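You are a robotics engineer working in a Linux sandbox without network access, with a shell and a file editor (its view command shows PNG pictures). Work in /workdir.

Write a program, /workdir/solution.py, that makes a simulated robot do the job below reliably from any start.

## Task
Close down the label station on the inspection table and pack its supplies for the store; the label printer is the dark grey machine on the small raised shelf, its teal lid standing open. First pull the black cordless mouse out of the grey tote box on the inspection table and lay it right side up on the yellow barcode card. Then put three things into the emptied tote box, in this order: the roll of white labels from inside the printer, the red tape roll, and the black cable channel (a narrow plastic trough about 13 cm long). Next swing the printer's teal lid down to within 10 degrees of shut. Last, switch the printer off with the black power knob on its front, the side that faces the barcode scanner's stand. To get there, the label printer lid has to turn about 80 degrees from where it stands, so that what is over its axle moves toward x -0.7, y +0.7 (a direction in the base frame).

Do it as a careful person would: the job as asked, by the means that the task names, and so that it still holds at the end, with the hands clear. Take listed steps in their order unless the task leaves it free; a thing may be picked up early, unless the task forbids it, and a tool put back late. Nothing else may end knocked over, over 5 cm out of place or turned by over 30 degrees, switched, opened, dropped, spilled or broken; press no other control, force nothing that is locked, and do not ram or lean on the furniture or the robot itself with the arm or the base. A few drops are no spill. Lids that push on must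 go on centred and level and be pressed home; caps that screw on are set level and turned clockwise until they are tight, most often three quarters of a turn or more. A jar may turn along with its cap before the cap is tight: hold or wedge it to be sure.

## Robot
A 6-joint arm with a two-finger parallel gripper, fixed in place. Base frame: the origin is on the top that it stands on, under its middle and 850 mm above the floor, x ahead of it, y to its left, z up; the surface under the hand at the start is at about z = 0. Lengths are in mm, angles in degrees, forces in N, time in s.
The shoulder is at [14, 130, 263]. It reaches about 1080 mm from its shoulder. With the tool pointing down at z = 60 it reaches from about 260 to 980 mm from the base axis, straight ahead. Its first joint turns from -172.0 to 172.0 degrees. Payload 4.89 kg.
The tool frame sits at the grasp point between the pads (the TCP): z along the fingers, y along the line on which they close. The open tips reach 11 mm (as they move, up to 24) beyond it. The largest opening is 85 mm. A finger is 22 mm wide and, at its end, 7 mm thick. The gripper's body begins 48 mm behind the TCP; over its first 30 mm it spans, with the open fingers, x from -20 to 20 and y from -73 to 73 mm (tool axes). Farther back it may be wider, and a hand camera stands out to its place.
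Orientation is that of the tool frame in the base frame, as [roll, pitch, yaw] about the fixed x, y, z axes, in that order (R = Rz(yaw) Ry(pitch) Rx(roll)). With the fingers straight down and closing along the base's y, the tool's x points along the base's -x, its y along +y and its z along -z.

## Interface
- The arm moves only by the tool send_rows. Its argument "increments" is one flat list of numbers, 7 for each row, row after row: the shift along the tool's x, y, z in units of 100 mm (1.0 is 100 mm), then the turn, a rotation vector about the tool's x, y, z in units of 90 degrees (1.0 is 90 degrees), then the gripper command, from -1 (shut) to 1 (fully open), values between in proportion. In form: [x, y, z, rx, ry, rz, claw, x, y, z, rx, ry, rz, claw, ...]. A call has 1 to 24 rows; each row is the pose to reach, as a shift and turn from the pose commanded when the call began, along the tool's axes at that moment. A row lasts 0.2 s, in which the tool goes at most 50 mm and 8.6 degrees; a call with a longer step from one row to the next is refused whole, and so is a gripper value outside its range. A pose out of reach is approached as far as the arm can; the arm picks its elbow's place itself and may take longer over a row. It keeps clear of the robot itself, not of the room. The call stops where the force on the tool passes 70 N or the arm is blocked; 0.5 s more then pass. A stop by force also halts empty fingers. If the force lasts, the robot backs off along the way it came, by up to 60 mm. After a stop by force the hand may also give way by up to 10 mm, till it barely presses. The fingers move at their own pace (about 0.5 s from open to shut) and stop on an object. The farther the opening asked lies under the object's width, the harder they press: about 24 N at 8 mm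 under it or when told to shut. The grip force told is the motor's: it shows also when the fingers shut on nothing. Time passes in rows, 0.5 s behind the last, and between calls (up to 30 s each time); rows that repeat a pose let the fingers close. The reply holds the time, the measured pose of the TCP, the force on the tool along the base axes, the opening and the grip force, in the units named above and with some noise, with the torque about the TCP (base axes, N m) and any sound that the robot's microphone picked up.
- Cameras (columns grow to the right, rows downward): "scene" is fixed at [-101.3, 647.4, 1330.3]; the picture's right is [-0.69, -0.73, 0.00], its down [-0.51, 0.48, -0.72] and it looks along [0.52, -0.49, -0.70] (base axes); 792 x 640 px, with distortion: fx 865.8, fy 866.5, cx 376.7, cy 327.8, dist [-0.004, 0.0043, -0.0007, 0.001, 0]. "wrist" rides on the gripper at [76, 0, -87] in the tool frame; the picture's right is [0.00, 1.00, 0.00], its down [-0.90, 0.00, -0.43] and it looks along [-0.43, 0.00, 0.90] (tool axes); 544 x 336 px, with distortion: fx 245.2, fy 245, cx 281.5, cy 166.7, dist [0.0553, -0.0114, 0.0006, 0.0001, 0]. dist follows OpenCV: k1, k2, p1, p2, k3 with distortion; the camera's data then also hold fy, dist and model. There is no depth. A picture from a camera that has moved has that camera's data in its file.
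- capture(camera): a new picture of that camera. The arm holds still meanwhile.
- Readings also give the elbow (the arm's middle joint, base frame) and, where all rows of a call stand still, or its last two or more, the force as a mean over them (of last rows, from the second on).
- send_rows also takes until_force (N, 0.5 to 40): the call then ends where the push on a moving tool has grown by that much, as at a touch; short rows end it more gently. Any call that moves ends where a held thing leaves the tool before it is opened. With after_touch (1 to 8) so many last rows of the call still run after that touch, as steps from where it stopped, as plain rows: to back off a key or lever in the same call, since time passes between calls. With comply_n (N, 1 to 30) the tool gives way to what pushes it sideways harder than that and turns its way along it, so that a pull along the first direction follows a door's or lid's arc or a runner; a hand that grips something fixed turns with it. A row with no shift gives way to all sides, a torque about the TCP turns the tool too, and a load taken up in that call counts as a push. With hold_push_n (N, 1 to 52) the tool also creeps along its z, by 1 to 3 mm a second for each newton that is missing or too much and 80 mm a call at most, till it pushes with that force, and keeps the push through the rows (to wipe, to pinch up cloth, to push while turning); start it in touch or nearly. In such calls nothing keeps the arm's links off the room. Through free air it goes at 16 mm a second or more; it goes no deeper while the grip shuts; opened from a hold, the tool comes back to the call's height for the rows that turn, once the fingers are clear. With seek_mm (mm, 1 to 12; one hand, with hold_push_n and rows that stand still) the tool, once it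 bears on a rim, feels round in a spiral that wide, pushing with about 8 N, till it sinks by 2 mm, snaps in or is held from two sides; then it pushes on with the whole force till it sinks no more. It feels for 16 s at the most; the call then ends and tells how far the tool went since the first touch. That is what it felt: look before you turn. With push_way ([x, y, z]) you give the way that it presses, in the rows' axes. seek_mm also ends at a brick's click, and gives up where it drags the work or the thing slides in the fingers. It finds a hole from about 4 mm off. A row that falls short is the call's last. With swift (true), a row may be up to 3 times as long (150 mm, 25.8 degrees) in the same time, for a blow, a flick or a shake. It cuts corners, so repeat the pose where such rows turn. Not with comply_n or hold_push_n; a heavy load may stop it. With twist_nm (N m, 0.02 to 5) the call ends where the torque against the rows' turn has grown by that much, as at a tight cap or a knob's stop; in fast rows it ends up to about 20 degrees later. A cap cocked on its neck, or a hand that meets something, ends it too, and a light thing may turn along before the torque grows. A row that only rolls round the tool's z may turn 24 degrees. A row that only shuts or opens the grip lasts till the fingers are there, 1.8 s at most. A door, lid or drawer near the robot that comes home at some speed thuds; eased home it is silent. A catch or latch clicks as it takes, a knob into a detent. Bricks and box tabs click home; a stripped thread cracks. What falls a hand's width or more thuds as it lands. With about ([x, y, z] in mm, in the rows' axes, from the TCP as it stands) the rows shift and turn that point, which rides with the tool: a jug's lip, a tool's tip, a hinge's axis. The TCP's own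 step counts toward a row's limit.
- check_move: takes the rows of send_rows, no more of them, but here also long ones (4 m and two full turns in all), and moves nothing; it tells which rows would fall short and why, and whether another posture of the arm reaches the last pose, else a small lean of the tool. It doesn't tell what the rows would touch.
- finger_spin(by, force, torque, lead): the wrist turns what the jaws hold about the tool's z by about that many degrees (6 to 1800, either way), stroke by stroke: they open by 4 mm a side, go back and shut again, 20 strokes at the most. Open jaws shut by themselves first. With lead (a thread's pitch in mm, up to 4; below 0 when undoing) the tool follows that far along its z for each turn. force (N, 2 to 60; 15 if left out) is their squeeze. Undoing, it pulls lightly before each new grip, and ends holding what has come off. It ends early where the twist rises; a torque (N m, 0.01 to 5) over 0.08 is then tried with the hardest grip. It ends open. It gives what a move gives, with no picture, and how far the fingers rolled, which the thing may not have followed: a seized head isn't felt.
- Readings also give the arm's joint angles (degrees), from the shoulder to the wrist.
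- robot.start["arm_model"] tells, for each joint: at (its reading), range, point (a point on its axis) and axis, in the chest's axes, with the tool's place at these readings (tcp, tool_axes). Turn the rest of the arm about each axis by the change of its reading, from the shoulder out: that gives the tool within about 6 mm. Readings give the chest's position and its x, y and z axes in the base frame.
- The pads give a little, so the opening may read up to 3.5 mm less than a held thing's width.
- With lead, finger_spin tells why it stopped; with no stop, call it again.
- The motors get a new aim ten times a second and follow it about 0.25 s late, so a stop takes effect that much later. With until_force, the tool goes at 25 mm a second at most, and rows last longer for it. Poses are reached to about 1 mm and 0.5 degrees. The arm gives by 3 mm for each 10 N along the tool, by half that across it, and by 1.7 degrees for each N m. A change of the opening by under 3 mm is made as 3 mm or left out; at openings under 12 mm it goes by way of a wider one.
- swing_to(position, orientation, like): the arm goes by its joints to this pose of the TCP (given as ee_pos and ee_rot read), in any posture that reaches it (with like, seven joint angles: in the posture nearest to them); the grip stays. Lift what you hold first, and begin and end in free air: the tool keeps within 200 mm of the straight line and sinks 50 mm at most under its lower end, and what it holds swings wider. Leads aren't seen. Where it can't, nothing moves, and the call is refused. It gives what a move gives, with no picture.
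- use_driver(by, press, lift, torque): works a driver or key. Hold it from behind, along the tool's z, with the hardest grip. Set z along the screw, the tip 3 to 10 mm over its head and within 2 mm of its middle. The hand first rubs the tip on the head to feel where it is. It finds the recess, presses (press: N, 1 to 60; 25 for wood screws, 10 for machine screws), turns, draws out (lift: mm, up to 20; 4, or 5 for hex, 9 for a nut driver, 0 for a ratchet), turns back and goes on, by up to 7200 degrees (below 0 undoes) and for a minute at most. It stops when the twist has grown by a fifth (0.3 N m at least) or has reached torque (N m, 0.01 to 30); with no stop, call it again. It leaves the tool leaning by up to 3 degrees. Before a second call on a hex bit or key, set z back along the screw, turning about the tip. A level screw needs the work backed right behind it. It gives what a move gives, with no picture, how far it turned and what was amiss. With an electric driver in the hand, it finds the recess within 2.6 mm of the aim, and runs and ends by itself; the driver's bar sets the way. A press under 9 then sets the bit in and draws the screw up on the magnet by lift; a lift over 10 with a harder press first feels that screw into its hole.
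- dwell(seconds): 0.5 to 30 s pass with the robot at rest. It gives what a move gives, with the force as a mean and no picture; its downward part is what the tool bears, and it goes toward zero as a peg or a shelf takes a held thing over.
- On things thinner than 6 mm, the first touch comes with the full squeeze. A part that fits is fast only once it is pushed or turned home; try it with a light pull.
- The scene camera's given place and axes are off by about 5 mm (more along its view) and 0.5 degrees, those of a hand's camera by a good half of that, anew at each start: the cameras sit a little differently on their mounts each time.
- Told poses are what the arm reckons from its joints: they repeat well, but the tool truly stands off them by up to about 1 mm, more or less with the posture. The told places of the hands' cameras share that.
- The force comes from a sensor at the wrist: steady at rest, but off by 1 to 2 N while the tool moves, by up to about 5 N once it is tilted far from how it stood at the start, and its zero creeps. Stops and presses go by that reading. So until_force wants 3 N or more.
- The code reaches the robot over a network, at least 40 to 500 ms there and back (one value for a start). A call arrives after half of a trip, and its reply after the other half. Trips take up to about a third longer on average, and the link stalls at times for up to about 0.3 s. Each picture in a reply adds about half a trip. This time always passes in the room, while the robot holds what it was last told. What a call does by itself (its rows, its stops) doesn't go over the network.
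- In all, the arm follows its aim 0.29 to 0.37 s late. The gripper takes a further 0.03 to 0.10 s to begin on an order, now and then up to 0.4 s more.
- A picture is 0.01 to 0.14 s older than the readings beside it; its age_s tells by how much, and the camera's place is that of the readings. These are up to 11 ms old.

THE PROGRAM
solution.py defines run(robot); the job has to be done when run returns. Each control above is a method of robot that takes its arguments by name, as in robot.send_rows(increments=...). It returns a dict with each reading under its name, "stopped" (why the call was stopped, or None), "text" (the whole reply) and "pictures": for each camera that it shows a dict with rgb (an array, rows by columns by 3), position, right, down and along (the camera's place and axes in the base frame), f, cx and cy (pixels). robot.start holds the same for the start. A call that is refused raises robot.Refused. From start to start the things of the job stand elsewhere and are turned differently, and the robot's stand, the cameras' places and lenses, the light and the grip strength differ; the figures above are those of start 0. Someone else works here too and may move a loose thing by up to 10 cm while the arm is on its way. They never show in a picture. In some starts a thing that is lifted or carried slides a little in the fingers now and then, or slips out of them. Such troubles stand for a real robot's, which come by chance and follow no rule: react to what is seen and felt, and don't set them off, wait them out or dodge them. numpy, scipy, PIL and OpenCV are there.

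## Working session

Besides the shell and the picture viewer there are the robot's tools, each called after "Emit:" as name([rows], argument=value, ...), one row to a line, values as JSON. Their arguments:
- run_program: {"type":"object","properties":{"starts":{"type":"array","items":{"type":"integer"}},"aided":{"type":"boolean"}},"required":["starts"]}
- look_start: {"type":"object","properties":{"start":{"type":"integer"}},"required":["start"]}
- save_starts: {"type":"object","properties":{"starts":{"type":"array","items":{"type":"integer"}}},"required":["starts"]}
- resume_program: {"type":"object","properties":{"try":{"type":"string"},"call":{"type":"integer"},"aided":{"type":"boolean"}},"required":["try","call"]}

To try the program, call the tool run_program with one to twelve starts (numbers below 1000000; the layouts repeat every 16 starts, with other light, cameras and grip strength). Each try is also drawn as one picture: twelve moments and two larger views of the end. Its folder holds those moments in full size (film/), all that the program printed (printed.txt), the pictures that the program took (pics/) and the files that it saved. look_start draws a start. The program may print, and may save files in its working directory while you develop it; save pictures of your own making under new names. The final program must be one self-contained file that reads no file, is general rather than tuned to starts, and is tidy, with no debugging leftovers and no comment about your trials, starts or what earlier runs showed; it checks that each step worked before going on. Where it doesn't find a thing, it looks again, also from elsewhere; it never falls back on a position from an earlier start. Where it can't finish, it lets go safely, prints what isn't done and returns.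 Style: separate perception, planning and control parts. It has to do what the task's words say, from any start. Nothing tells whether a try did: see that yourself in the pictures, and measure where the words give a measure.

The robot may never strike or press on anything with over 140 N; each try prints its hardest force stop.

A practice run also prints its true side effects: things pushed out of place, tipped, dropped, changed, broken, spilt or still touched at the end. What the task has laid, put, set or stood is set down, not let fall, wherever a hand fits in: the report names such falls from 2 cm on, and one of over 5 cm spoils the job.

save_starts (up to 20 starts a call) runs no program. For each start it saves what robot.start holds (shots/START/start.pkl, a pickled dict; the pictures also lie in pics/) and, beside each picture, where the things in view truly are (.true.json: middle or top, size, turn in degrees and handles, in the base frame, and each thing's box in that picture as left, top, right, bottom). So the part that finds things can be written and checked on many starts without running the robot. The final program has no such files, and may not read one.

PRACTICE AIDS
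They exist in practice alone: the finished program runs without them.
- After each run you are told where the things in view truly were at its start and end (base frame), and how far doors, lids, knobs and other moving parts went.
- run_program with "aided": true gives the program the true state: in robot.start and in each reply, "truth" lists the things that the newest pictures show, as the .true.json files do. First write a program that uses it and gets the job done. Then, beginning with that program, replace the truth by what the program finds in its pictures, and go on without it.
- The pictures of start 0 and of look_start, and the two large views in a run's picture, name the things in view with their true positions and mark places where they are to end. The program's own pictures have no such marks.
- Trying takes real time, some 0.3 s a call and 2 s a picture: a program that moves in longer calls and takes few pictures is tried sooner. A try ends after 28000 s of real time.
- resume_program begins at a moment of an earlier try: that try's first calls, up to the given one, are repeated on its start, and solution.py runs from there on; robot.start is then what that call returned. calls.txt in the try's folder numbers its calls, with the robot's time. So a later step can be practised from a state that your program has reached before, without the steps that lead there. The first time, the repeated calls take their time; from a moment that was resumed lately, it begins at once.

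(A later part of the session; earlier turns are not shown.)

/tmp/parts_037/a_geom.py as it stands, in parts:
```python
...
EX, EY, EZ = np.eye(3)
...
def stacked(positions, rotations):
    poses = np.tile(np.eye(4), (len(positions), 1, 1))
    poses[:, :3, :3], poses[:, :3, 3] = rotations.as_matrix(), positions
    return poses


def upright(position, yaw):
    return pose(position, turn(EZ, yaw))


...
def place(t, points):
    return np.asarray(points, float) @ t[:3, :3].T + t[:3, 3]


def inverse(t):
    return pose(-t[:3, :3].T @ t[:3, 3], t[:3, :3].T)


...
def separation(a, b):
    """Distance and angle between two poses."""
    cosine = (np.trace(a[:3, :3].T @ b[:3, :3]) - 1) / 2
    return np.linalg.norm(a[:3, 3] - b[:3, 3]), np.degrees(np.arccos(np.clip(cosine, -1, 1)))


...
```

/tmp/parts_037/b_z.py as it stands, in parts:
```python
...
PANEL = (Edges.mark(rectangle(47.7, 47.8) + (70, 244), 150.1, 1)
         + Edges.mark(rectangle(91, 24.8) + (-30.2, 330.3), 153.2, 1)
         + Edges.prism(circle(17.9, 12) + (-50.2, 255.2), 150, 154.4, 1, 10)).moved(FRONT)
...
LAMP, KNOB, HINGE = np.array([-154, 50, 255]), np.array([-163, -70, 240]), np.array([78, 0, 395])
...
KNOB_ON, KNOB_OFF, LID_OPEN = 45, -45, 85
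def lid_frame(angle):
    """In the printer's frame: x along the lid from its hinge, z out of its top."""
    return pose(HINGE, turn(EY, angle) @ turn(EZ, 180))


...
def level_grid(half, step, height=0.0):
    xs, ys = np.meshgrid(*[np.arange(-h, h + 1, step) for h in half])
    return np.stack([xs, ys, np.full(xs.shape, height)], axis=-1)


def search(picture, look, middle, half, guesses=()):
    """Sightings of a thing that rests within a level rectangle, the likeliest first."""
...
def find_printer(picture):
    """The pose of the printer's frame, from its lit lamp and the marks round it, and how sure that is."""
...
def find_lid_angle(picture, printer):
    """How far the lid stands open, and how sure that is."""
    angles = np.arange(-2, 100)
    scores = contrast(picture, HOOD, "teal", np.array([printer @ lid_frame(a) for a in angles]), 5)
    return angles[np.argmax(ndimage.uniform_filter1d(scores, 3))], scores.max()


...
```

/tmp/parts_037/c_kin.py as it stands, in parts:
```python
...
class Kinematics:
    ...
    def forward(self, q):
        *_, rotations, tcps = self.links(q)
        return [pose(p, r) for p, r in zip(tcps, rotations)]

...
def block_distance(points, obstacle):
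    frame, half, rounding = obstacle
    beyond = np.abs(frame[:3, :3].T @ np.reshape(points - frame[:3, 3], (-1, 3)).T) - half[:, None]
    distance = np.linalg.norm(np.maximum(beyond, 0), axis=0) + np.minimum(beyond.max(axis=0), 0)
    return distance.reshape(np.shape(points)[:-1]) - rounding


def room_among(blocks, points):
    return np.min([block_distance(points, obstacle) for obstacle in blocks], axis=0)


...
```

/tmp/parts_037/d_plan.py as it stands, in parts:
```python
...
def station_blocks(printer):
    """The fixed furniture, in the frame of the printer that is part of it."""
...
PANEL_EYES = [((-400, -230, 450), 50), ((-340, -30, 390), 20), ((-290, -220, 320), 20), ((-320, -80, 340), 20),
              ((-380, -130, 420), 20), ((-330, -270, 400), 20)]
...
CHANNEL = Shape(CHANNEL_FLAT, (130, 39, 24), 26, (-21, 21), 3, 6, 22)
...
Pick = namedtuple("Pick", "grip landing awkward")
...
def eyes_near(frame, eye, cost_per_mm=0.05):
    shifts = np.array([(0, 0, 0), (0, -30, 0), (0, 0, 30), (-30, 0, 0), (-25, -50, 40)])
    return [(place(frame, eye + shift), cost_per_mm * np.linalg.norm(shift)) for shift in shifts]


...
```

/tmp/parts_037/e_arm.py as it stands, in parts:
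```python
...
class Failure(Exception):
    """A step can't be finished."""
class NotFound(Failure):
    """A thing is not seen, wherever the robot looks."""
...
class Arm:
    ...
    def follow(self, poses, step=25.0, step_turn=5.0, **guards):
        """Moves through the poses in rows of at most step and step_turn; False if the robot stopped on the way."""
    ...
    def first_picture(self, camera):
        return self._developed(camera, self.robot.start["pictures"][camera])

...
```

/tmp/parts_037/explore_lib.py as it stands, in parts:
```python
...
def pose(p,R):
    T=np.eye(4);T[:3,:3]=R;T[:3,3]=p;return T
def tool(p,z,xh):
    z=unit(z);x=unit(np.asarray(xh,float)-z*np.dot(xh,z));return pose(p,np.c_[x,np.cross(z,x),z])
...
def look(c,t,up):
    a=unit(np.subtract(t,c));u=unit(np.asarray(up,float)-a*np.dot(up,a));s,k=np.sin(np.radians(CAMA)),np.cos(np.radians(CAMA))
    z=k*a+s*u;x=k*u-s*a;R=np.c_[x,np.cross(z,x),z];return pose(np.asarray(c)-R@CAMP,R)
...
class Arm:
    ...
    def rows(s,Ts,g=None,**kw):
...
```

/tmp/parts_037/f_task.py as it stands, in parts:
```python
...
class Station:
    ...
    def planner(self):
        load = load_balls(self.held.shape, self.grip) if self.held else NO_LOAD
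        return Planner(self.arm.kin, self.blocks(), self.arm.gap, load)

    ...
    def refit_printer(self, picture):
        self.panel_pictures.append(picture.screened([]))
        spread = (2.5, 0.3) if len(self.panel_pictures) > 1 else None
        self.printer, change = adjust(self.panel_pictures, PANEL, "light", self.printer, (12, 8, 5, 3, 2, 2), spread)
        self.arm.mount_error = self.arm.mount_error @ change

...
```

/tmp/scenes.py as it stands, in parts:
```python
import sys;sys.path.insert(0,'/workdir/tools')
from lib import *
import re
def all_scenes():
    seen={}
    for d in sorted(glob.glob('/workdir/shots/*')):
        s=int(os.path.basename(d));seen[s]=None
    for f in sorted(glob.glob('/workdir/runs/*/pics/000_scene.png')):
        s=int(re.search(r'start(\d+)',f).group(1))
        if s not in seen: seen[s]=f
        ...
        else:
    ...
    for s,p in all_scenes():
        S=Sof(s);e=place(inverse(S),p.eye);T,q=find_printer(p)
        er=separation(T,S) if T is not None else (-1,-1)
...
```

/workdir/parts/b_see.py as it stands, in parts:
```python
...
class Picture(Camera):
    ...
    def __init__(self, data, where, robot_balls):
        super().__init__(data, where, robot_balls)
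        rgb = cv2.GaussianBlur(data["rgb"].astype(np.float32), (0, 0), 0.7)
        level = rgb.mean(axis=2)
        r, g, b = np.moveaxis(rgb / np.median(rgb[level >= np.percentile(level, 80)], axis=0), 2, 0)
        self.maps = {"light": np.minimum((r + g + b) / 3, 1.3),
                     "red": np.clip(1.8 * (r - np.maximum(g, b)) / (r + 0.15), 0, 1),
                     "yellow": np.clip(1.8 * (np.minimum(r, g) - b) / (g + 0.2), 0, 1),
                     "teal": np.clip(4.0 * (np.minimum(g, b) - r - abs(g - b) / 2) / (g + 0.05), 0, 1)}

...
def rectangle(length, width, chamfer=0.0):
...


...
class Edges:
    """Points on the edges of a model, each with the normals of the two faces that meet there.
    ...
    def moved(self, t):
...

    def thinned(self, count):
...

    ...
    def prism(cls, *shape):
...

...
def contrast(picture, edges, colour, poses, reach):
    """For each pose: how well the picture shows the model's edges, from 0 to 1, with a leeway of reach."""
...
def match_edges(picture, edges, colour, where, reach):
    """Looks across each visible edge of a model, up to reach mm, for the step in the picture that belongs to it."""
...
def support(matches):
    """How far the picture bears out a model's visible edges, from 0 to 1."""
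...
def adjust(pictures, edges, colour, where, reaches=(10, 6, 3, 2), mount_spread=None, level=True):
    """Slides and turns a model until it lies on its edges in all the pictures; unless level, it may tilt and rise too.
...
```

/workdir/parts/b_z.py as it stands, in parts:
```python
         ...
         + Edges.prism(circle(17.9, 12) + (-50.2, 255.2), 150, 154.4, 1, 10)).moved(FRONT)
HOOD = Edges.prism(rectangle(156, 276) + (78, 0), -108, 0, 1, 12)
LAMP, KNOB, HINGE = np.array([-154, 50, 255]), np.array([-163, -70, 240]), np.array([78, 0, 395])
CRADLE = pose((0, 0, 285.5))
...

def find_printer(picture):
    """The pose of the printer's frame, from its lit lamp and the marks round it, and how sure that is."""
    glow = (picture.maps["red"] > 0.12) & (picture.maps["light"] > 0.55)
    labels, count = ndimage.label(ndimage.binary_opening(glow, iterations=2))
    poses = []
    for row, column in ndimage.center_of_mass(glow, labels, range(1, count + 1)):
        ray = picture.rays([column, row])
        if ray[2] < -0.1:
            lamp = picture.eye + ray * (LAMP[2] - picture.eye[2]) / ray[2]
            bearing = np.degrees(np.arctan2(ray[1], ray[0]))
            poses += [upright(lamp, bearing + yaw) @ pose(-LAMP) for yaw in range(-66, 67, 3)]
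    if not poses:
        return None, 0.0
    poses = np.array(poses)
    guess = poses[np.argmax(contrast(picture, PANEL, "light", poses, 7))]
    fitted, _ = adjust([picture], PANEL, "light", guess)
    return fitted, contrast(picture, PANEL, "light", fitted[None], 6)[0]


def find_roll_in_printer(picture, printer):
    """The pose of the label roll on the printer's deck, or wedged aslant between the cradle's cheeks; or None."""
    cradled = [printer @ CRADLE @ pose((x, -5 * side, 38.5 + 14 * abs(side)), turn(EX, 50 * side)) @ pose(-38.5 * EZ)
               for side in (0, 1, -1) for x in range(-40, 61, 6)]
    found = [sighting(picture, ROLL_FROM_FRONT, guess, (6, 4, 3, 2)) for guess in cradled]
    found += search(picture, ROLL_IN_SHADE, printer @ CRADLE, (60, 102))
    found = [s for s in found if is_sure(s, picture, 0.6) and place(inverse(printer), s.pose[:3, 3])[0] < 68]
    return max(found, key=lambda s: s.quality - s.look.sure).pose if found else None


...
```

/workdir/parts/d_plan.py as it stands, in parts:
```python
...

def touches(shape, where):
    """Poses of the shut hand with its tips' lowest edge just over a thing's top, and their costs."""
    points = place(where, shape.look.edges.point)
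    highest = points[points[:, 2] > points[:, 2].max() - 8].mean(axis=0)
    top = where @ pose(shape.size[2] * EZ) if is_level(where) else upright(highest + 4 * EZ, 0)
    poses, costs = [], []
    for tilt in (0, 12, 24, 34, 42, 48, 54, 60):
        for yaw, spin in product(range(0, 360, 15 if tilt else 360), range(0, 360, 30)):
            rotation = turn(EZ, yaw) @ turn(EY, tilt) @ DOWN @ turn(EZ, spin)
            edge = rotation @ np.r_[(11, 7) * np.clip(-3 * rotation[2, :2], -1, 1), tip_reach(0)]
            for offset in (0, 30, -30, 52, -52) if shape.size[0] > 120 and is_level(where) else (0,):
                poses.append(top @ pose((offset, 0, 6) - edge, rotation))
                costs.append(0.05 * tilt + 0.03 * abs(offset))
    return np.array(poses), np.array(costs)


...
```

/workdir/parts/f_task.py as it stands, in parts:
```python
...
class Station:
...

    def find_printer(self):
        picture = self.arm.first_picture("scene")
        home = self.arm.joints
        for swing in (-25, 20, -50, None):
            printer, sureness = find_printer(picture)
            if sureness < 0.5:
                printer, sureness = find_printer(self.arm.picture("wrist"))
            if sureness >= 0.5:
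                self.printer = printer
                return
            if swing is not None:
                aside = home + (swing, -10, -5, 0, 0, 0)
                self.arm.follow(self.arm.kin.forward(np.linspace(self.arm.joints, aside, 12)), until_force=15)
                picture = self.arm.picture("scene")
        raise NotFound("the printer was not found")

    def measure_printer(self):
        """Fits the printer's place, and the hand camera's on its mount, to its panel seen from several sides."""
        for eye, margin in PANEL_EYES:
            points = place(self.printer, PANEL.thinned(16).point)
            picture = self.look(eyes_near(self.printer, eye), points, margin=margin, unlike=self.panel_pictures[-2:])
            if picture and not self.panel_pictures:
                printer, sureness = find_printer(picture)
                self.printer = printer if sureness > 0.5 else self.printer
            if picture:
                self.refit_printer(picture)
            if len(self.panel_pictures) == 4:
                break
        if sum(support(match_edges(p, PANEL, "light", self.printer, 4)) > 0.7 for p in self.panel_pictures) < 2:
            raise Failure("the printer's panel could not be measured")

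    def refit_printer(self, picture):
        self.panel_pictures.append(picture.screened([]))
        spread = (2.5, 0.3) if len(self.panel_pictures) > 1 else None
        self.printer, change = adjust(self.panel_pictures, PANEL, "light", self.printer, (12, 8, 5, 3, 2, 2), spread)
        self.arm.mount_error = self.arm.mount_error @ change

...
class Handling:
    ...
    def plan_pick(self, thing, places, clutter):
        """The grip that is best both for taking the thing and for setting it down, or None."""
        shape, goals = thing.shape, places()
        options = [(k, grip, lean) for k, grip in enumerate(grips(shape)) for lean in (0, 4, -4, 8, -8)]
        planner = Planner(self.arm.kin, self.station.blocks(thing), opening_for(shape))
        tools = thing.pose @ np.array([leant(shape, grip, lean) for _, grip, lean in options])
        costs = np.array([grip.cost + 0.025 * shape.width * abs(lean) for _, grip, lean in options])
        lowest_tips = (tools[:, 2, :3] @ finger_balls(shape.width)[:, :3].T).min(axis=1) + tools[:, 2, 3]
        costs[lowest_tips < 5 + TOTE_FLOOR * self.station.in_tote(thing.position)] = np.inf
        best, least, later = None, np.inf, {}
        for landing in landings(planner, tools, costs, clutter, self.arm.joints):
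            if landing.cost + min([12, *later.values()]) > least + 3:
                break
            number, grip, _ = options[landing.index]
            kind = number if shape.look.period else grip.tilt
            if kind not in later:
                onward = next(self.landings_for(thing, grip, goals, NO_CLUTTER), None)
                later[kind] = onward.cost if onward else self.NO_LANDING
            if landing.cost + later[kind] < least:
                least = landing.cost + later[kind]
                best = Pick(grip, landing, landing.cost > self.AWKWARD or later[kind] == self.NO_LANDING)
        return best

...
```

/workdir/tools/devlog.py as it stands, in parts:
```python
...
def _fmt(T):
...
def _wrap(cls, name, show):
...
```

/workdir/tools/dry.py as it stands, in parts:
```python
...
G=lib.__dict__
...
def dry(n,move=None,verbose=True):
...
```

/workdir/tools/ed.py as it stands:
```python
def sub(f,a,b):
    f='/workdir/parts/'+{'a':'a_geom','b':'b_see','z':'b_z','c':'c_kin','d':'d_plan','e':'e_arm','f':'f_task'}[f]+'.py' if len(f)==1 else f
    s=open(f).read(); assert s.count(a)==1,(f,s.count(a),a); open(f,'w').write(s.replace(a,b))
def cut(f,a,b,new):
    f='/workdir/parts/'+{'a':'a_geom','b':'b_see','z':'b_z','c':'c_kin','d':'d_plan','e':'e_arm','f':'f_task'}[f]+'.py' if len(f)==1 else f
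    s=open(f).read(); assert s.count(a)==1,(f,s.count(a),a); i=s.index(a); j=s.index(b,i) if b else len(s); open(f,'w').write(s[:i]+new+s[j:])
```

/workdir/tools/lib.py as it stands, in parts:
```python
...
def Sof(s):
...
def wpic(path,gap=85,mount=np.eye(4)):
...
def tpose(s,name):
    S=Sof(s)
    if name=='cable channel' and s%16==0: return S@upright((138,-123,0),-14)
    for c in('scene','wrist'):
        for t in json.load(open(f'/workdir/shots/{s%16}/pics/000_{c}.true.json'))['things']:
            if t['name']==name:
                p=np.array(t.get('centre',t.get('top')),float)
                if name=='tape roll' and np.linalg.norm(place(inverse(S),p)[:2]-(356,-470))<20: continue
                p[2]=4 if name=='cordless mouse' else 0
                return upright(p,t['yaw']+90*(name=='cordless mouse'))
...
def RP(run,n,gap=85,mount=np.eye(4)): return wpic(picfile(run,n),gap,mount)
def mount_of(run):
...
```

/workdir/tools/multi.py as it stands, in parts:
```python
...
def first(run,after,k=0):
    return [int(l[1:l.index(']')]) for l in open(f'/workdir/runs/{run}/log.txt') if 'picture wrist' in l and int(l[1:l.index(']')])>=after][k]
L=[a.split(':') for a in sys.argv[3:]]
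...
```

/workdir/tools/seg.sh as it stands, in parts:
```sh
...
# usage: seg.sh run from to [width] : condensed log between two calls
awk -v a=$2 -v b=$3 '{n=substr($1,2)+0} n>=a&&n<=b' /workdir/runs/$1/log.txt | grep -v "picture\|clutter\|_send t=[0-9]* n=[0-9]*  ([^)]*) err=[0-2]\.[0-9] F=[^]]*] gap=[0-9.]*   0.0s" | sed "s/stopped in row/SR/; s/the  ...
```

```bash
cd /workdir && python - <<'E'
import sys;sys.path.insert(0,'tools')
from ed import *
cut('z','def find_printer(picture):','def find_roll_in_printer','''def patch_middles(picture, mask, height):
    """Where the patches of a mask lie if they are at a given height, the largest first."""
    labels, _ = ndimage.label(ndimage.binary_opening(mask, iterations=2))
    by_size = 1 + np.argsort(-np.bincount(labels.ravel())[1:])
    rays = [picture.rays([column, row]) for row, column in ndimage.center_of_mass(mask, labels, by_size)]
    return [picture.eye + ray * (height - picture.eye[2]) / ray[2] for ray in rays if ray[2] < -0.1]


def find_printer_by_lamp(picture):
    """The pose of the printer's frame, from its lit lamp and the marks round it; or None."""
    glow = ndimage.binary_fill_holes(picture.maps["red"] > 0.12) & (picture.maps["light"] > 0.55)
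    poses = np.array([upright(lamp, np.degrees(np.arctan2(*(lamp - picture.eye)[1::-1])) + yaw) @ pose(-LAMP)
                      for lamp in patch_middles(picture, glow, LAMP[2]) for yaw in range(-66, 67, 3)])
    if not len(poses):
        return None
    fitted, _ = adjust([picture], PANEL, "light", poses[np.argmax(contrast(picture, PANEL, "light", poses, 7))])
    return fitted if contrast(picture, PANEL, "light", fitted[None], 6)[0] > 0.5 else None


def find_printer_by_lid(picture):
    """The rough pose of the printer's frame, from its open lid and its dark foot on the shelf; or None."""
    lid = HOOD_WALLS.moved(lid_frame(LID_OPEN))
    middle, random = lid.point.mean(axis=0), np.random.default_rng(0)
    patches = patch_middles(picture, (picture.maps["teal"] > 0.5) & (picture.maps["light"] < 0.55), middle[2])
    poses = np.array([upright(patch + shift, yaw) @ pose(-middle) for patch in patches[:3]
                      for shift in level_grid((80, 80), 20).reshape(-1, 3) for yaw in range(0, 360, 10)])
    if not len(poses):
        return None
    for spread in (16, 10, 7, 5):
        scores = np.maximum([contrast(picture, lid, "teal", poses, spread + 3),
                             contrast(picture, PRINTER_FOOT, "light", poses, spread + 3)], 0).prod(axis=0)
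        best, steps = poses[np.argsort(-scores)[:30]], spread * random.standard_normal((600, 3))
        turns = Rotation.from_rotvec(steps * (0, 0, 0.3), degrees=True)
        poses = np.repeat(best, 20, axis=0) @ stacked(steps * (0.8, 0.8, 0), turns)
    return best[0] if scores.max() > 0.3 else None


''')
sub('z','''HOOD = Edges.prism(rectangle(156, 276) + (78, 0), -108, 0, 1, 12)
''','''PRINTER_BODY = Edges.prism(rectangle(228, 274) + (-36, 0), 204, 282, -1, 12)
PRINTER_FOOT = Edges(PRINTER_BODY.rows[PRINTER_BODY.point[:, 2] < 270])
HOOD = Edges.prism(rectangle(156, 276) + (78, 0), -108, 0, 1, 12)
HOOD_WALLS = Edges(HOOD.rows[HOOD.point[:, 0] > 0])
''')
cut('f','    def find_printer(self):','    def refit_printer','''    def find_printer(self):
        """Looks for the printer with both cameras, and again with the arm swung aside if need be."""
        home, scene = self.arm.joints, self.arm.first_picture("scene")
        for swing in (0, -25, 20, -50):
            if swing:
                aside = home + (swing, -10, -5, 0, 0, 0)
                self.arm.follow(self.arm.kin.forward(np.linspace(self.arm.joints, aside, 12)), until_force=15)
                scene = self.arm.picture("scene")
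            wrist = self.arm.picture("wrist") if swing else self.arm.first_picture("wrist")
            for finder, picture in product((find_printer_by_lamp, find_printer_by_lid), (scene, wrist)):
                self.printer = finder(picture)
                if self.printer is not None:
                    return
        raise NotFound("the printer was not found")

    def measure_printer(self):
        """Fits the printer's place, and the hand camera's on its mount, to its panel seen from several sides."""
        for eye, margin in PANEL_EYES:
            points = place(self.printer, PANEL.thinned(16).point)
            picture = self.look(eyes_near(self.printer, eye), points, margin=margin, unlike=self.panel_pictures[-2:])
            if picture and not self.panel_pictures:
                printer = find_printer_by_lamp(picture)
                self.printer = self.printer if printer is None else printer
            if picture:
                self.refit_printer(picture)
            if len(self.panel_pictures) == 4:
                break
        if sum(support(match_edges(p, PANEL, "light", self.printer, 4)) > 0.7 for p in self.panel_pictures) < 2:
            raise Failure("the printer's panel could not be measured")

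''')
sub('d','''def touches(shape, where):''','''def lifting_room(blocks, shape, where, landing):
    """The least room round a thing as it rises with the hand from a landing to its hover pose."""
    edges = place(where, (shape.body or shape.look.edges).thinned(64).point)
    rise = np.linspace(0.1, 1, 19)[:, None, None] * (landing.hover[:3, 3] - landing.tool[:3, 3])
    return room_among(blocks, edges + rise).min()


def touches(shape, where):''')
sub('f','''            if landing.cost + later[kind] < least:
                least = landing.cost + later[kind]
                best = Pick(grip, landing, landing.cost > self.AWKWARD or later[kind] == self.NO_LANDING)
''','''            cost = landing.cost + self.AWKWARD * (lifting_room(planner.blocks, shape, thing.pose, landing) < 2)
            if cost + later[kind] < least:
                least = cost + later[kind]
                best = Pick(grip, landing, cost >= self.AWKWARD or later[kind] == self.NO_LANDING)
''')
E
grep -n "find_printer" parts/[a-z]_*.py tools/*.py | grep -v "^parts/ex"; sed -n 95,150p parts/c_kin.py
sed -i 's/T,q=find_printer(p)/T=find_printer_by_lamp(p);q=float(T is not None)/' /tmp/scenes.py
cat > /tmp/t1.py <<'E'
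import sys;sys.path.insert(0,'/tmp')
from scenes import *
n=0;bad=[]
for s,p in all_scenes():
    S=Sof(s);T=find_printer_by_lamp(p);how='lamp'
    if T is None: T=find_printer_by_lid(p);how='lid'
    er=separation(T,S) if T is not None else None
    if how=='lid' or er[0]>25: print(s,how,er and np.round(er,1),end=' | ')
E
python /tmp/t1.py
```

```text
parts/b_z.py:181:def find_printer_by_lamp(picture):
parts/b_z.py:192:def find_printer_by_lid(picture):
parts/f_task.py:117:    def find_printer(self):
parts/f_task.py:126:            for finder, picture in product((find_printer_by_lamp, find_printer_by_lid), (scene, wrist)):
parts/f_task.py:138:                printer = find_printer_by_lamp(picture)
parts/f_task.py:535:        station.find_printer()
tools/devlog.py:37:_wrap(None, "find_printer", lambda r, *a: f"{_fmt(r[0])} {r[1]:.2f}")
tools/dry.py:41:    G['find_printer']=lambda p:(F.S,1);G['find_lid_angle']=lambda p,S:(F.lid,1);G['find_knob_angle']=lambda p,S:(F.knob,1);G['lamp_is_lit']=lambda p,S:F.knob>0

def finger_balls(gap):
    half, tip = gap / 2, tip_reach(gap)
    return np.array([(x, s * (half + 3.5), tip - 4, 4.5) for s in (-1, 1) for x in (-7, 0, 7)]
                    + [(x, s * (half + 7), tip - back, 7.5) for s in (-1, 1) for x in (-4, 4) for back in (13, 23, 33)])


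def moved_balls(t, balls):
    return np.c_[place(t, balls[:, :3]), balls[:, 3]]


def block(frame, low, high, rounding=0.0):
    """An obstacle: the pose of a box's middle, its half sizes and the radius of its edges."""
    low, high = np.array(low, float), np.array(high, float)
    return frame @ pose((low + high) / 2), (high - low) / 2 - rounding, rounding


def block_distance(points, obstacle):
    frame, half, rounding = obstacle
    beyond = np.abs(frame[:3, :3].T @ np.reshape(points - frame[:3, 3], (-1, 3)).T) - half[:, None]
    distance = np.linalg.norm(np.maximum(beyond, 0), axis=0) + np.minimum(beyond.max(axis=0), 0)
    return distance.reshape(np.shape(points)[:-1]) - rounding


def room_among(blocks, points):
    return np.min([block_distance(points, obstacle) for obstacle in blocks], axis=0)


ROBOT_MAST = block(np.eye(4), (-150, -215, 0), (-25, -105, 960))
ROBOT_STAND = block(np.eye(4), (-160, -212, 0), (155, 137, 105))
ROBOT_TRUNK = block(np.eye(4), (-15, -75, 0), (135, 75, 335))
NO_LOAD = np.zeros((0, 4))


class Planner:
    """Finds postures and paths that keep the arm, the hand and its load clear of a list of blocks."""

    TRAVEL_CLEARANCE, TRAVEL_FLOOR = 22.0, 60.0
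    NO_POSTURE = -1000.0

    def __init__(self, kinematics, blocks, gap, load=NO_LOAD, landing_floor=20.0):
        self.kin, self.blocks, self.landing_floor = kinematics, blocks, landing_floor
        self.tips = np.vstack([finger_balls(gap), load])
        self.hand = np.vstack([body_balls(gap), self.tips])

    def clearance(self, q, landing=False):
        """For rows of joint angles: the least distance to anything. Fingers that are landing may near the table."""
        q = np.atleast_2d(q)
        valid = self.kin.allowed(q)
        result = np.full(len(q), self.NO_POSTURE)
        if not valid.any():
            return result
        *_, rotation, tcp = self.kin.links(q[valid])
        arm, arm_radii = self.kin.arm_balls(q[valid])
        centres = np.concatenate([arm, tcp[:, None] + self.hand[:, :3] @ rotation.transpose(0, 2, 1)], axis=1)
        radii = np.r_[arm_radii, self.hand[:, 3]]
2 lamp [38.5  0.5] | 9 lamp [25.2  0.1] | 29 lid [6.2 2.1] | 43 lamp [26.   0.1] | 54 lid [13.   0.5] | 109 lid [18.8  0.3] | 128 lid [10.8  1.1] | 140 lid [23.9  2.6] | 141 lid [10.1  2.1] | 153 lid [12.3  1.2] | 169 lid [50.8  5.3] | 172 lid [11.9  1.3] | 173 lid [52.1  4.9] | 174 lid [9.  3.3] | 1001 lid [5.  1.7] | 1004 lid [20.  2.] | 1008 lid [15.7  1.2] | 1021 lid None | 1024 lid [18.   1.7] | 1044 lid [8.9 0.8] | 1053 lid [21.7  3.2] | 1056 lid [26.1  3.6] | 1057 lamp [25.8  0.7] | 1069 lid None | 
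```

```bash
cd /workdir && python - <<'E'
import sys;sys.path.insert(0,'tools')
from ed import *
sub('z','HOOD_WALLS = Edges(HOOD.rows[HOOD.point[:, 0] > 0])','HOOD_WALLS = Edges(HOOD.rows[(HOOD.point[:, 0] > 0) | (np.abs(HOOD.point[:, 1]) > 137)])')
sub('/workdir/tools/devlog.py','''_wrap(None, "find_printer", lambda r, *a: f"{_fmt(r[0])} {r[1]:.2f}")''','''_wrap(None, "find_printer_by_lamp", lambda r, *a: f"{_fmt(r)}")
_wrap(None, "find_printer_by_lid", lambda r, *a: f"{_fmt(r)}")''')
sub('/workdir/tools/dry.py',"G['find_printer']=lambda p:(F.S,1)","G['find_printer_by_lamp']=lambda p:F.S")
E
sed -n 1,36p tools/devlog.py
cat > /tmp/t1.py <<'E'
import sys;sys.path.insert(0,'/tmp')
from scenes import *
def f(T,S): return None if T is None else np.round(separation(T,S),1).tolist()
for s,p in all_scenes():
    S=Sof(s)
    if find_printer_by_lamp(p) is not None: continue
    w=(glob.glob(f'/workdir/shots/{s}/pics/000_wrist.png')+glob.glob(f'/workdir/runs/*_start{s}/pics/000_wrist.png'))[0];w=wpic(w)
    print(s,'wrist lamp',f(find_printer_by_lamp(w),S),'scene lid',f(find_printer_by_lid(p),S),'wrist lid',f(find_printer_by_lid(w),S))
S=Sof(172)
for x in sorted(glob.glob('/workdir/runs/037_start172/pics/*wrist.png')): print(x[-14:],f(find_printer_by_lamp(wpic(x)),S),f(find_printer_by_lid(wpic(x)),S))
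E
python /tmp/t1.py
```

```text
# ---- development logging
import time as _time, traceback as _tb
_L = {"f": None, "n": 0}
def _log(*a):
    print(*a, file=_L["f"], flush=True)
def _fmt(T):
    st = _L.get("st")
    if T is None: return "None"
    if st is not None and st.printer is not None: T = inverse(st.printer) @ T
    return f"({T[0,3]:.1f},{T[1,3]:.1f},{T[2,3]:.1f}|{yaw_of(T):.0f},t{np.degrees(np.arccos(min(1,abs(T[2,2])))):.0f})"
def _wrap(cls, name, show):
    f = getattr(cls, name) if cls else globals()[name]
    def g(*a, **k):
        t0 = _time.process_time(); r = f(*a, **k)
        m = show(r, *a, **k)
        if m: _log(f"[{_L['n']}] {name} {m} {_time.process_time()-t0:.1f}s")
        return r
    setattr(cls, name, g) if cls else globals().__setitem__(name, g)
def _send_show(r, s, poses, **g):
    _L["n"] += 1; d = s.reading
    return f"t={d['t']:.0f} n={len(poses)} {g or ''} {_fmt(s.tool)} err={separation(s.tool,poses[-1])[0]:.1f} F={d['contact_force']} gap={d['finger_gap']} {(d['stopped'] or '')[:75]} {[l[:70] for l in d['text'].splitlines() if 'heard' in l or 'leant' in l] or ''}"
def _pic_show(r, s, camera):
    _L["n"] += 1
    return camera + " eye " + _fmt(r.pose)
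_wrap(Arm, "_send", _send_show); _wrap(Arm, "picture", _pic_show)
_wrap(Station, "sightings", lambda r, s, p, th, *a: th.name + " " + " ".join(f"{_fmt(x.pose)}{x.quality:.2f}/{x.share:.1f}{'' if x.look is th.all_shapes[0].look else '#%d' % [k.look is x.look for k in th.all_shapes].index(True)}" for x in r[:3]))
_wrap(Station, "still_there", lambda r, s, p, th: f"{th.name} {r} q={(lambda x: (round(x.quality,2), round(x.share,2), np.round(separation(x.pose,th.pose),1)))(sighting(p,th.shape.look,th.pose,(5,3)))}")
_wrap(Station, "refit_printer", lambda r, s, p: f"base {s.printer[:2,3].round(2).tolist()} {yaw_of(s.printer):.2f} mount {s.arm.mount_error[:3,3].round(1)} {Rotation.from_matrix(s.arm.mount_error[:3,:3]).as_rotvec(degrees=True).round(2)}")
_wrap(Station, "clutter", lambda r, *a: f"{len(r)}")
_wrap(Station, "travel", lambda r, s, g: "" if r else "NO ROUTE " + _fmt(g))
_wrap(Handling, "plan_pick", lambda r, s, th, *a: f"{th.name} tilt {r[0].tilt} cost {r[1].cost:.1f} {_fmt(r[1].tool)} {r[2]}" if r else "None")
_wrap(Handling, "slide_out", lambda r, s, th, *a: f"{th.name} {r}")
_wrap(Handling, "set_down", lambda r, *a: f"{r}")
for _n in ("stray_yellow", "find_lid_angle", "find_knob_angle", "lamp_is_lit", "find_newcomer"): _wrap(None, _n, lambda r, *a: f"{r}")
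29 wrist lamp None scene lid [7.7, 2.0] wrist lid None
54 wrist lamp None scene lid [13.9, 0.0] wrist lid None
109 wrist lamp None scene lid [20.6, 0.3] wrist lid None
128 wrist lamp [5.8, 0.4] scene lid [6.5, 0.2] wrist lid None
140 wrist lamp None scene lid [22.9, 1.2] wrist lid None
141 wrist lamp None scene lid [12.4, 0.7] wrist lid None
153 wrist lamp None scene lid [9.8, 2.7] wrist lid None
169 wrist lamp None scene lid [32.6, 3.6] wrist lid None
172 wrist lamp None scene lid [10.5, 1.9] wrist lid None
173 wrist lamp None scene lid [34.2, 1.4] wrist lid [2.8, 0.9]
174 wrist lamp [3.4, 0.2] scene lid [9.8, 2.5] wrist lid None
1001 wrist lamp None scene lid [5.0, 2.2] wrist lid None
1004 wrist lamp [1.8, 0.9] scene lid [12.1, 4.2] wrist lid None
1008 wrist lamp None scene lid [12.3, 1.1] wrist lid None
1021 wrist lamp None scene lid None wrist lid None
1024 wrist lamp None scene lid [21.0, 2.0] wrist lid None
1044 wrist lamp None scene lid [8.2, 1.4] wrist lid None
1053 wrist lamp None scene lid [7.0, 1.6] wrist lid None
1056 wrist lamp None scene lid [26.0, 1.9] wrist lid None
1069 wrist lamp [5.3, 0.3] scene lid [5.7, 3.4] wrist lid None
/000_wrist.png None None
/001_wrist.png None None
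/005_wrist.png None None
/009_wrist.png None [0.6, 2.1]
/013_wrist.png None None
```

```bash
cd /workdir && cat > /tmp/t2.py <<'E'
import sys;sys.path.insert(0,'/tmp')
from scenes import *
import re
runs=[os.path.basename(d) for d in sorted(glob.glob('/workdir/runs/0[23]*')) if os.path.exists(d+'/log.txt') and int(os.path.basename(d)[:3]) in (24,28,34)]
print(len(runs))
rows=[];fails=0
for run in runs:
    s=int(run.split('start')[1]);S=Sof(s);L=open(f'/workdir/runs/{run}/log.txt').read().splitlines()
    try: P,M=mount_of(run)
    except Exception: continue
    first=[l for l in L if 'refit_printer' in l][0];n=int(re.match(r'\[(\d+)\]',first).group(1))
    T=find_printer_by_lamp(RP(run,n))
    if T is None or separation(T,S)[0]>10: print(run,'first panel',T is not None and separation(T,S))
    for l in L:
        if 'find_lid_angle' in l:
            n=int(re.match(r'\[(\d+)\]',l).group(1));old=[float(x) for x in re.findall(r'-?\d+\.?\d*',l.split('find_lid_angle')[1].replace('np.int64','').replace('np.float64',''))][:2]
            a,q=find_lid_angle(RP(run,n,20,M),P);rows.append((*old,a,q))
R=np.array(rows);print(len(R),'max angle diff',abs(R[:,0]-R[:,2]).max(),'old q min/mean',R[:,1].min().round(2),R[:,1].mean().round(2),'new',R[:,3].min().round(2),R[:,3].mean().round(2))
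print(R[np.argsort(R[:,3])[:5]].round(2))
E
python /tmp/t2.py & 
cat > /tmp/t3.py <<'E'
import sys;sys.path.insert(0,'/tmp')
from scenes import *
import re
fs=sorted(glob.glob('/workdir/shots/*/pics/000_wrist.png'))
for d in sorted(glob.glob('/workdir/runs/0[23]*')):
    if int(os.path.basename(d)[:3]) in (24,28,34,37): fs+=sorted(glob.glob(d+'/pics/*wrist.png'))[1:5]
n=0;worst=[]
for x in fs:
    s=int(re.search(r'(?:start|shots/)(\d+)',x).group(1));T=find_printer_by_lid(wpic(x))
    if T is not None: n+=1;worst.append((*np.round(separation(T,Sof(s)),1),x[9:]))
print(len(fs),n,sorted(worst)[-6:],max(w[1] for w in worst))
E
python /tmp/t3.py; wait
```

```text
36
99 max angle diff 5.0 old q min/mean 0.58 0.89 new 0.24 0.72
[[1.   0.76 1.   0.24]
 [0.   0.81 0.   0.26]
 [0.   0.8  0.   0.29]
 [1.   0.71 0.   0.29]
 [0.   0.75 0.   0.31]]
288 9 [(5.0, 0.2, 'shots/3/pics/000_wrist.png'), (5.1, 1.4, 'runs/037_start173/pics/001_wrist.png'), (8.8, 1.7, 'shots/1033/pics/000_wrist.png'), (9.4, 1.7, 'shots/1017/pics/000_wrist.png'), (9.7, 3.7, 'shots/4/pics/000_wrist.png'), (11.0, 0.9, 'shots/1/pics/000_wrist.png')] 3.7
```

```bash
cd /workdir && python - <<'E'
import sys;sys.path.insert(0,'tools')
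from ed import *
sub('b','''                     "teal": np.clip(4.0 * (np.minimum(g, b) - r - abs(g - b) / 2) / (g + 0.05), 0, 1)}''','''                     "teal": np.clip(4.0 * (np.minimum(g, b) - r) / (g + 0.05), 0, 1),
                     "pure teal": np.clip(4.0 * (np.minimum(g, b) - r - abs(g - b) / 2) / (g + 0.05), 0, 1)}''')
sub('z','''    patches = patch_middles(picture, (picture.maps["teal"] > 0.5) & (picture.maps["light"] < 0.55), middle[2])''','''    patches = patch_middles(picture, (picture.maps["pure teal"] > 0.5) & (picture.maps["light"] < 0.55), middle[2])''')
sub('z','contrast(picture, lid, "teal", poses, spread + 3)','contrast(picture, lid, "pure teal", poses, spread + 3)')
E
python /tmp/t2.py; awk 'length>120{print FILENAME": "FNR}' parts/[a-z]_*.py
cat > /tmp/dry2.py <<'E'
import sys;sys.path.insert(0,'/workdir/tools')
import dry
from lib import *
lr=dry.G['lifting_room'];rec={}
def f(b,shape,where,landing):
    r=lr(b,shape,where,landing);rec.setdefault(shape.size,[]).append(round(r));return r
dry.G['lifting_room']=f
for n in sys.argv[1:]:
    rec.clear();dry.dry(int(n));print('    lift',{k[0]:(min(v),max(v)) for k,v in rec.items()})
E
(python /tmp/dry2.py 0 1 2 3 4 5 6 7 > /tmp/d1.txt 2>&1 &) ; timeout 560 python /tmp/dry2.py 8 9 10 11 12 13 14 15 > /tmp/d2.txt 2>&1; cat /tmp/d1.txt /tmp/d2.txt
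```

```text
36
99 max angle diff 3.0 old q min/mean 0.58 0.89 new 0.21 0.7
[[ 0.    0.81 -2.    0.21]
 [ 1.    0.76  1.    0.23]
 [ 1.    0.71  1.    0.28]
 [ 0.    0.75  0.    0.31]
 [ 0.    0.86  1.    0.32]]
0 mouse t10 l0 c2>(0,-0,180)c19 | roll>(84,0,180)c19 | red t t10 l0 c1>(-84,-10,-0)c14 | cable t-10 l-4 c9>(-12,-10,-90)c5 [24, 14, 6, 14, 12, 10, 13, 35] 127 316 25s
    lift {110: (33, 33), 68: (29, 29), 130: (2, 2)}
1 mouse t10 l0 c2>(-0,0,-180)c19 | roll>(84,0,180)c19 | red t t10 l0 c1>(-84,-10,0)c14 | cable t10 l0 c8>(-0,-10,120)c7 [22, 14, 5, 14, 9, 10, 13, 34] 129 318 42s
    lift {110: (33, 33), 68: (113, 113), 130: (24, 88)}
2 mouse t10 l0 c2>(7,-10,135)c7 | roll>(84,0,-180)c19 | red t t20 l0 c3>(-78,10,0)c14 | cable t10 l0 c7>(6,10,-120)c6 [18, 7, 6, 14, 8, 10, 13, 32] 127 309 49s
    lift {110: (33, 33), 68: (37, 44), 130: (60, 60)}
3 mouse t10 l0 c2>(-0,-0,0)c19 | roll>(84,0,180)c19 | red t t-20 l0 c4>(-84,10,30)c13 | cable t0 l0 c5>(-0,10,120)c5 [34, 13, 6, 13, 6, 10, 13, 34] 127 307 33s
    lift {110: (33, 33), 68: (43, 46), 130: (90, 90)}
4 mouse t10 l0 c2>(-0,0,180)c19 | roll>(84,0,180)c19 | red t t-10 l0 c2>(-84,10,30)c14 | cable t0 l0 c5>(0,10,120)c5 [33, 14, 7, 14, 6, 10, 13, 32] 128 303 39s
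    lift {110: (33, 33), 68: (30, 30), 130: (82, 82)}
5 mouse t10 l0 c2>(-0,-0,180)c19 | roll>(84,0,180)c19 | red t t10 l0 c2>(-84,10,30)c14 | cable t0 l0 c5>(0,10,-60)c5 [30, 14, 6, 12, 6, 10, 13, 33] 132 322 53s
    lift {110: (33, 33), 68: (38, 93), 130: (203, 203)}
6 mouse t10 l0 c2>(0,5,-0)c14 | roll>(84,0,180)c19 | red t t-20 l0 c4>(-84,10,60)c13 | cable t-10 l0 c7>(-6,-10,-120)c8 [28, 14, 7, 13, 10, 10, 13, 30] 129 315 26s
    lift {110: (33, 33), 68: (46, 68), 130: (128, 128)}
7 mouse t10 l0 c2>(0,-0,-0)c19 | roll>(84,0,180)c19 | red t t10 l0 c1>(-84,-10,-60)c14 | cable t-10 l0 c7>(-6,10,-60)c8 [18, 14, 3, 14, 10, 10, 13, 34] 130 313 52s
    lift {110: (33, 33), 68: (99, 142), 130: (123, 123)}
8 mouse t10 l0 c2>(7,-5,30)c9 | roll>(84,0,180)c19 | red t t-10 l0 c1>(-84,10,-0)c14 | cable t0 l8 c12>(0,-0,-120)c7 [30, 9, 6, 14, 11, 10, 13, 33] 129 326 35s
    lift {110: (33, 33), 68: (52, 52), 130: (25, 44)}
9 mouse t10 l0 c2>(14,-5,165)c9 | roll>(84,0,-180)c19 | red t t10 l0 c1>(-84,-10,-30)c14 | cable t0 l0 c5>(0,-10,60)c5 [32, 9, 7, 14, 6, 10, 13, 32] 126 309 43s
    lift {110: (33, 33), 68: (32, 32), 130: (91, 91)}
10 mouse t10 l0 c2>(0,-0,180)c19 | roll>(84,0,180)c19 | red t t10 l0 c1>(-84,10,60)c14 | cable t-10 l0 c7>(-6,-10,60)c8 [34, 13, 6, 14, 10, 10, 13, 34] 131 317 61s
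    lift {110: (33, 33), 68: (33, 33), 130: (83, 83)}
11 mouse t10 l0 c2>(21,-15,180)c9 | roll>(84,0,180)c19 | red t t-10 l0 c2>(-84,-10,60)c14 | cable t0 l0 c5>(0,-10,-120)c5 [26, 11, 3, 14, 6, 10, 13, 35] 131 329 53s
    lift {110: (33, 33), 68: (8, 8), 130: (120, 120)}
12 mouse t10 l0 c2>(-0,-0,0)c19 | roll>(84,0,180)c19 | red t t-10 l0 c1>(-84,10,60)c14 | cable t10 l0 c7>(-6,-10,-120)c8 [28, 14, 7, 14, 15, 10, 13, 32] 131 326 55s
    lift {110: (33, 33), 68: (67, 67), 130: (86, 93)}
13 mouse t10 l0 c2>(0,-0,-180)c19 | roll>(84,0,180)c19 | red t t-20 l0 c4>(-84,10,60)c13 | cable t10 l-8 c12>(-6,-10,-120)c8 [28, 14, 7, 13, 12, 10, 13, 32] 127 316 29s
    lift {110: (33, 33), 68: (40, 64), 130: (46, 54)}
14 mouse t10 l0 c2>(-0,0,0)c19 | roll>(84,0,180)c19 | red t t-20 l0 c4>(-84,10,60)c13 | cable t-10 l0 c7>(-6,-10,60)c8 [30, 14, 6, 13, 10, 10, 13, 34] 126 311 46s
    lift {110: (33, 33), 68: (42, 70), 130: (88, 88)}
15 mouse t10 l0 c2>(-0,0,-180)c19 | roll>(84,0,180)c19 | red t t-10 l0 c1>(-84,10,60)c14 | cable t10 l0 c7>(-6,-10,60)c8 [28, 14, 7, 14, 15, 10, 13, 30] 127 306 23s
    lift {110: (33, 33), 68: (79, 79), 130: (128, 128)}
```

```bash
cd /workdir && diff /tmp/parts_037/b_see.py parts/b_see.py; cat > /tmp/t4.py <<'E'
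import sys;sys.path.insert(0,'/tmp')
from scenes import *
import re
runs=[os.path.basename(d) for d in sorted(glob.glob('/workdir/runs/0[23]*')) if os.path.exists(d+'/log.txt') and int(os.path.basename(d)[:3]) in (24,28,34)]
rows=[]
for run in runs:
    s=int(run.split('start')[1]);S=Sof(s);L=open(f'/workdir/runs/{run}/log.txt').read().splitlines()
    try: P,M=mount_of(run)
    except Exception: continue
    gap=85
    for l in L:
        m=re.search(r'gap=(-?[\d.]+)',l)
        if m: gap=float(m.group(1))
        if 'find_lid_angle' in l:
            n=int(re.match(r'\[(\d+)\]',l).group(1));old=[float(x) for x in re.findall(r'-?\d+\.?\d*',l.split('find_lid_angle')[1].replace('np.int64','').replace('np.float64',''))][:2]
            p=RP(run,n,gap,M);a,q=find_lid_angle(p,P);p.maps['teal']=p.maps['pure teal'];b,r=find_lid_angle(p,P);rows.append((*old,a,q,b,r,gap,s,n))
R=np.array(rows);print('logged',R[:,1].min().round(2),R[:,1].mean().round(2),'old map',R[:,3].min().round(2),R[:,3].mean().round(2),abs(R[:,0]-R[:,2]).max(),'strict',R[:,5].min().round(2),R[:,5].mean().round(2),abs(R[:,0]-R[:,4]).max())
print(R[np.argsort(R[:,5])[:5]].round(2));print(R[np.argsort(-abs(R[:,0]-R[:,4]))[:4]].round(2))
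E
python /tmp/t4.py
```

```text
74c74,75
<                      "teal": np.clip(4.0 * (np.minimum(g, b) - r) / (g + 0.05), 0, 1)}
---
>                      "teal": np.clip(4.0 * (np.minimum(g, b) - r) / (g + 0.05), 0, 1),
>                      "pure teal": np.clip(4.0 * (np.minimum(g, b) - r - abs(g - b) / 2) / (g + 0.05), 0, 1)}
logged 0.58 0.89 old map 0.57 0.88 1.0 strict 0.58 0.9 2.0
[[ 86.     0.58  86.     0.57  86.     0.58  38.1  153.    97.  ]
 [ 85.     0.61  85.     0.6   85.     0.6   37.9  146.   100.  ]
 [ 86.     0.61  86.     0.6   86.     0.61  38.   162.   137.  ]
 [ 22.     0.65  22.     0.65  24.     0.7   31.9  143.   115.  ]
 [  1.     0.71   1.     0.71   0.     0.71   0.   153.   114.  ]]
[[ 86.     0.84  86.     0.84  84.     1.    38.   147.   120.  ]
 [ 22.     0.65  22.     0.65  24.     0.7   31.9  143.   115.  ]
 [ 87.     0.86  87.     0.85  85.     0.99  37.7  158.   103.  ]
 [ 86.     1.    86.     1.    84.     1.    38.5  160.   111.  ]]
```

```bash
cd /workdir && python - <<'E'
import sys;sys.path.insert(0,'tools')
from ed import *
sub('b','''                     "teal": np.clip(4.0 * (np.minimum(g, b) - r) / (g + 0.05), 0, 1),
                     "pure teal": np.clip''','''                     "teal": np.clip''')
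sub('z','picture.maps["pure teal"]','picture.maps["teal"]')
sub('z','contrast(picture, lid, "pure teal", poses, spread + 3)','contrast(picture, lid, "teal", poses, spread + 3)')
from lib import *
S=Sof(0);T=tpose(0,'cable channel');print((inverse(S)@T).round(1))
bl=station_blocks(S)
e=place(T,CHANNEL.look.edges.thinned(64).point)+np.linspace(.1,1,19)[:,None,None]*135*EZ
for k,b in enumerate(bl):
    d=block_distance(e,b).min()
    if d<40: print(k,d.round(1),place(inverse(S),b[0][:3,3]).round(),b[1])
E
for r in runs/0[23]*_start{128,144,160}; do [ -f $r/log.txt ] && grep -h "plan_pick cable" $r/log.txt | cut -c1-130; done; grep -h "sightings cable" runs/034_start160/log.txt | cut -c1-150 | head
```

```text
[[   1.     0.2    0.   138. ]
 [  -0.2    1.     0.  -123. ]
 [   0.     0.     1.     0. ]
 [   0.     0.     0.     1. ]]
4 23.0 [-70.  -5. 188.] [157.  172.   13.5]
5 2.1 [-70.   4. 162.] [141.  163.5  17.5]
[78] plan_pick cable channel tilt -10 cost 10.3 (161.5,-129.5,27.3|-13,t11) False 0.4s
[79] plan_pick cable channel tilt -10 cost 10.3 (161.5,-129.5,27.3|-13,t11) False 0.3s
[82] plan_pick cable channel tilt -10 cost 9.3 (162.6,-129.7,27.3|-13,t11) False 0.3s
[81] plan_pick cable channel tilt -10 cost 11.1 (160.1,-131.4,27.3|-13,t11) False 0.3s
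[82] plan_pick cable channel tilt -10 cost 11.1 (160.1,-131.4,27.3|-13,t11) False 0.4s
[85] plan_pick cable channel tilt -10 cost 9.3 (161.9,-131.7,27.3|-13,t11) False 0.3s
[90] plan_pick cable channel tilt -10 cost 10.4 (160.4,-129.1,27.3|-13,t11) False 0.3s
[91] plan_pick cable channel tilt -10 cost 10.4 (160.4,-129.1,27.3|-13,t11) False 0.3s
[94] plan_pick cable channel tilt -10 cost 9.3 (161.2,-129.6,27.3|-13,t11) False 0.3s
[0] sightings cable channel (-278.0,-271.2,-0.0|85,t0)0.51/1.0 (-289.0,-905.8,-0.0|80,t0)0.37/0.8 (199.5,-474.7,-0.0|33,t0)0.28/1.0 0.4s
[11] sightings cable channel (19.5,-641.8,0.0|21,t0)0.33/0.4 (-483.7,68.7,-0.0|106,t0)0.46/0.3 (-6.5,-648.9,-0.0|26,t0)0.28/0.4 0.4s
[13] sightings cable channel (-52.0,-690.1,-0.0|35,t0)0.19/0.9 (99.4,-629.6,0.0|166,t0)0.17/0.8 (-79.0,-707.4,0.0|33,t0)0.14/0.7 0.1s
[25] sightings cable channel (121.9,-670.3,-0.0|129,t0)1.00/0.4 (136.9,-534.8,-0.0|30,t0)0.20/0.7 (86.3,-638.0,-0.0|86,t0)0.33/0.4 0.3s
[27] sightings cable channel (-122.4,-745.2,0.0|41,t0)0.75/0.4 (-132.2,-753.7,0.0|42,t0)0.77/0.4 (-479.0,73.3,-0.0|99,t0)0.62/0.3 0.4s
[38] sightings cable channel (-60.5,-691.4,-0.0|42,t0)0.38/0.7 (-92.2,-719.7,0.0|46,t0)0.38/0.6 (-79.5,-707.4,0.0|44,t0)0.29/0.7 0.1s
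[47] sightings cable channel (219.7,-466.5,0.0|36,t0)0.44/1.0 (-59.5,-691.0,0.0|42,t0)0.32/0.9 (-78.4,-706.3,0.0|44,t0)0.27/0.7 0.1s
[49] sightings cable channel (137.7,-124.0,-0.0|166,t0)1.00/0.5 (-401.4,-310.1,-0.0|107,t0)0.72/0.5 (112.8,-117.6,-0.0|166,t0)0.42/0.5 0.2s
[67] sightings cable channel (137.5,-123.6,-0.0|166,t0)0.82/0.4 (-410.1,-262.0,-0.0|90,t0)0.85/0.4 (109.0,-116.3,0.0|165,t0)0.38/0.5 0.3s
[69] sightings cable channel (137.5,-123.8,-0.0|166,t0)1.00/0.4 (142.1,-125.0,-0.0|166,t0)0.95/0.4 (108.0,-116.2,0.0|166,t0)0.63/0.5 0.3s
```

```bash
cd /workdir && python - <<'E'
import sys;sys.path.insert(0,'tools')
from ed import *
sub('d','''    """The least room round a thing as it rises with the hand from a landing to its hover pose."""''','''    """The least room round a thing as it rises with the hand from a landing, up to the height of the tote's rim."""''')
sub('d','np.linspace(0.1, 1, 19)[:, None, None] * (landing.hover','np.linspace(0.1, 0.8, 15)[:, None, None] * (landing.hover')
E
cat tools/resume.py tools/exp.sh tools/build.sh; sed -n 36,80p tools/devlog.py
```

```text
"""usage: resume.py run bodyfile : experiment build that takes over the state measured in an earlier run"""
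import sys,subprocess;sys.path.insert(0,'/workdir/tools')
from lib import *
run=sys.argv[1];S,m=mount_of(run);s=dev.load_start(0)
open('/tmp/r.py','w').write(f'''

def _resumed(robot):
    robot.start.setdefault("arm_model", {s["arm_model"]!r})
    job = Job(robot); st = job.station
    st.printer = np.array({S.tolist()}); st.arm.mount_error = np.array({m.tolist()})
    st.tote.pose = st.printer @ pose((-260, -284.5, 0))
    return job, st
'''+open(sys.argv[2]).read())
subprocess.run(['/workdir/tools/exp.sh','/tmp/r.py'])
#!/bin/bash
# usage: exp.sh file  -> solution.py = library + devlog + experiment
cd /workdir; cat parts/[a-z]_*.py tools/devlog.py $1 > solution.py; python -m py_compile solution.py && rm -rf __pycache__
#!/bin/bash
cd /workdir; cat parts/[a-z]_*.py > solution.py; [ "$1" = final ] || cat tools/devlog.py >> solution.py; python -m py_compile solution.py && rm -rf __pycache__; wc -l solution.py
for _n in ("stray_yellow", "find_lid_angle", "find_knob_angle", "lamp_is_lit", "find_newcomer"): _wrap(None, _n, lambda r, *a: f"{r}")
_wrap(None, "find_printer_by_lamp", lambda r, *a: f"{_fmt(r)}")
_wrap(None, "find_printer_by_lid", lambda r, *a: f"{_fmt(r)}")
_wrap(None, "search", lambda r, p, look, m, *a: "roll " + " ".join(f"{_fmt(x.pose)}{x.quality:.2f}/{x.share:.1f}" for x in r[:3]) if m[2,3] > 200 else "")
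_wrap(None, "find_roll_in_printer", lambda r, *a: _fmt(r))
_check = Station.check_load
def _checked(s):
    try: _check(s)
    except Slipped as e: _log(f"[{_L['n']}] SLIP {e} at {_fmt(s.arm.tool)}"); print("slip", e); raise
Station.check_load = _checked
_wrap(None, "way_to_roll", lambda r, *a: f"{r and [_fmt(t) for t in r[4::5]]}")
_init = Station.__init__
def _i(s, robot): _L["st"] = s; _init(s, robot)
Station.__init__ = _i
_run = run
def run(robot):
    _L["f"] = open("log.txt", "w"); t0 = _time.time()
    try: _run(robot)
    except Exception: _log(_tb.format_exc()); print(_tb.format_exc()[-1500:])
    print([l for l in _L["st"].arm.reading["text"].splitlines() if "hardest" in l], "calls", _L["n"], "wall", round(_time.time() - t0), "cpu", round(_time.process_time()))
_wrap(None, "search_tumbled", lambda r, *a: f"{r and _fmt(r[0].pose)} z{r and r[0].pose[2,2].round(2)} {[(round(s.quality,2), round(float(s.share),1)) for s in r]}")
```

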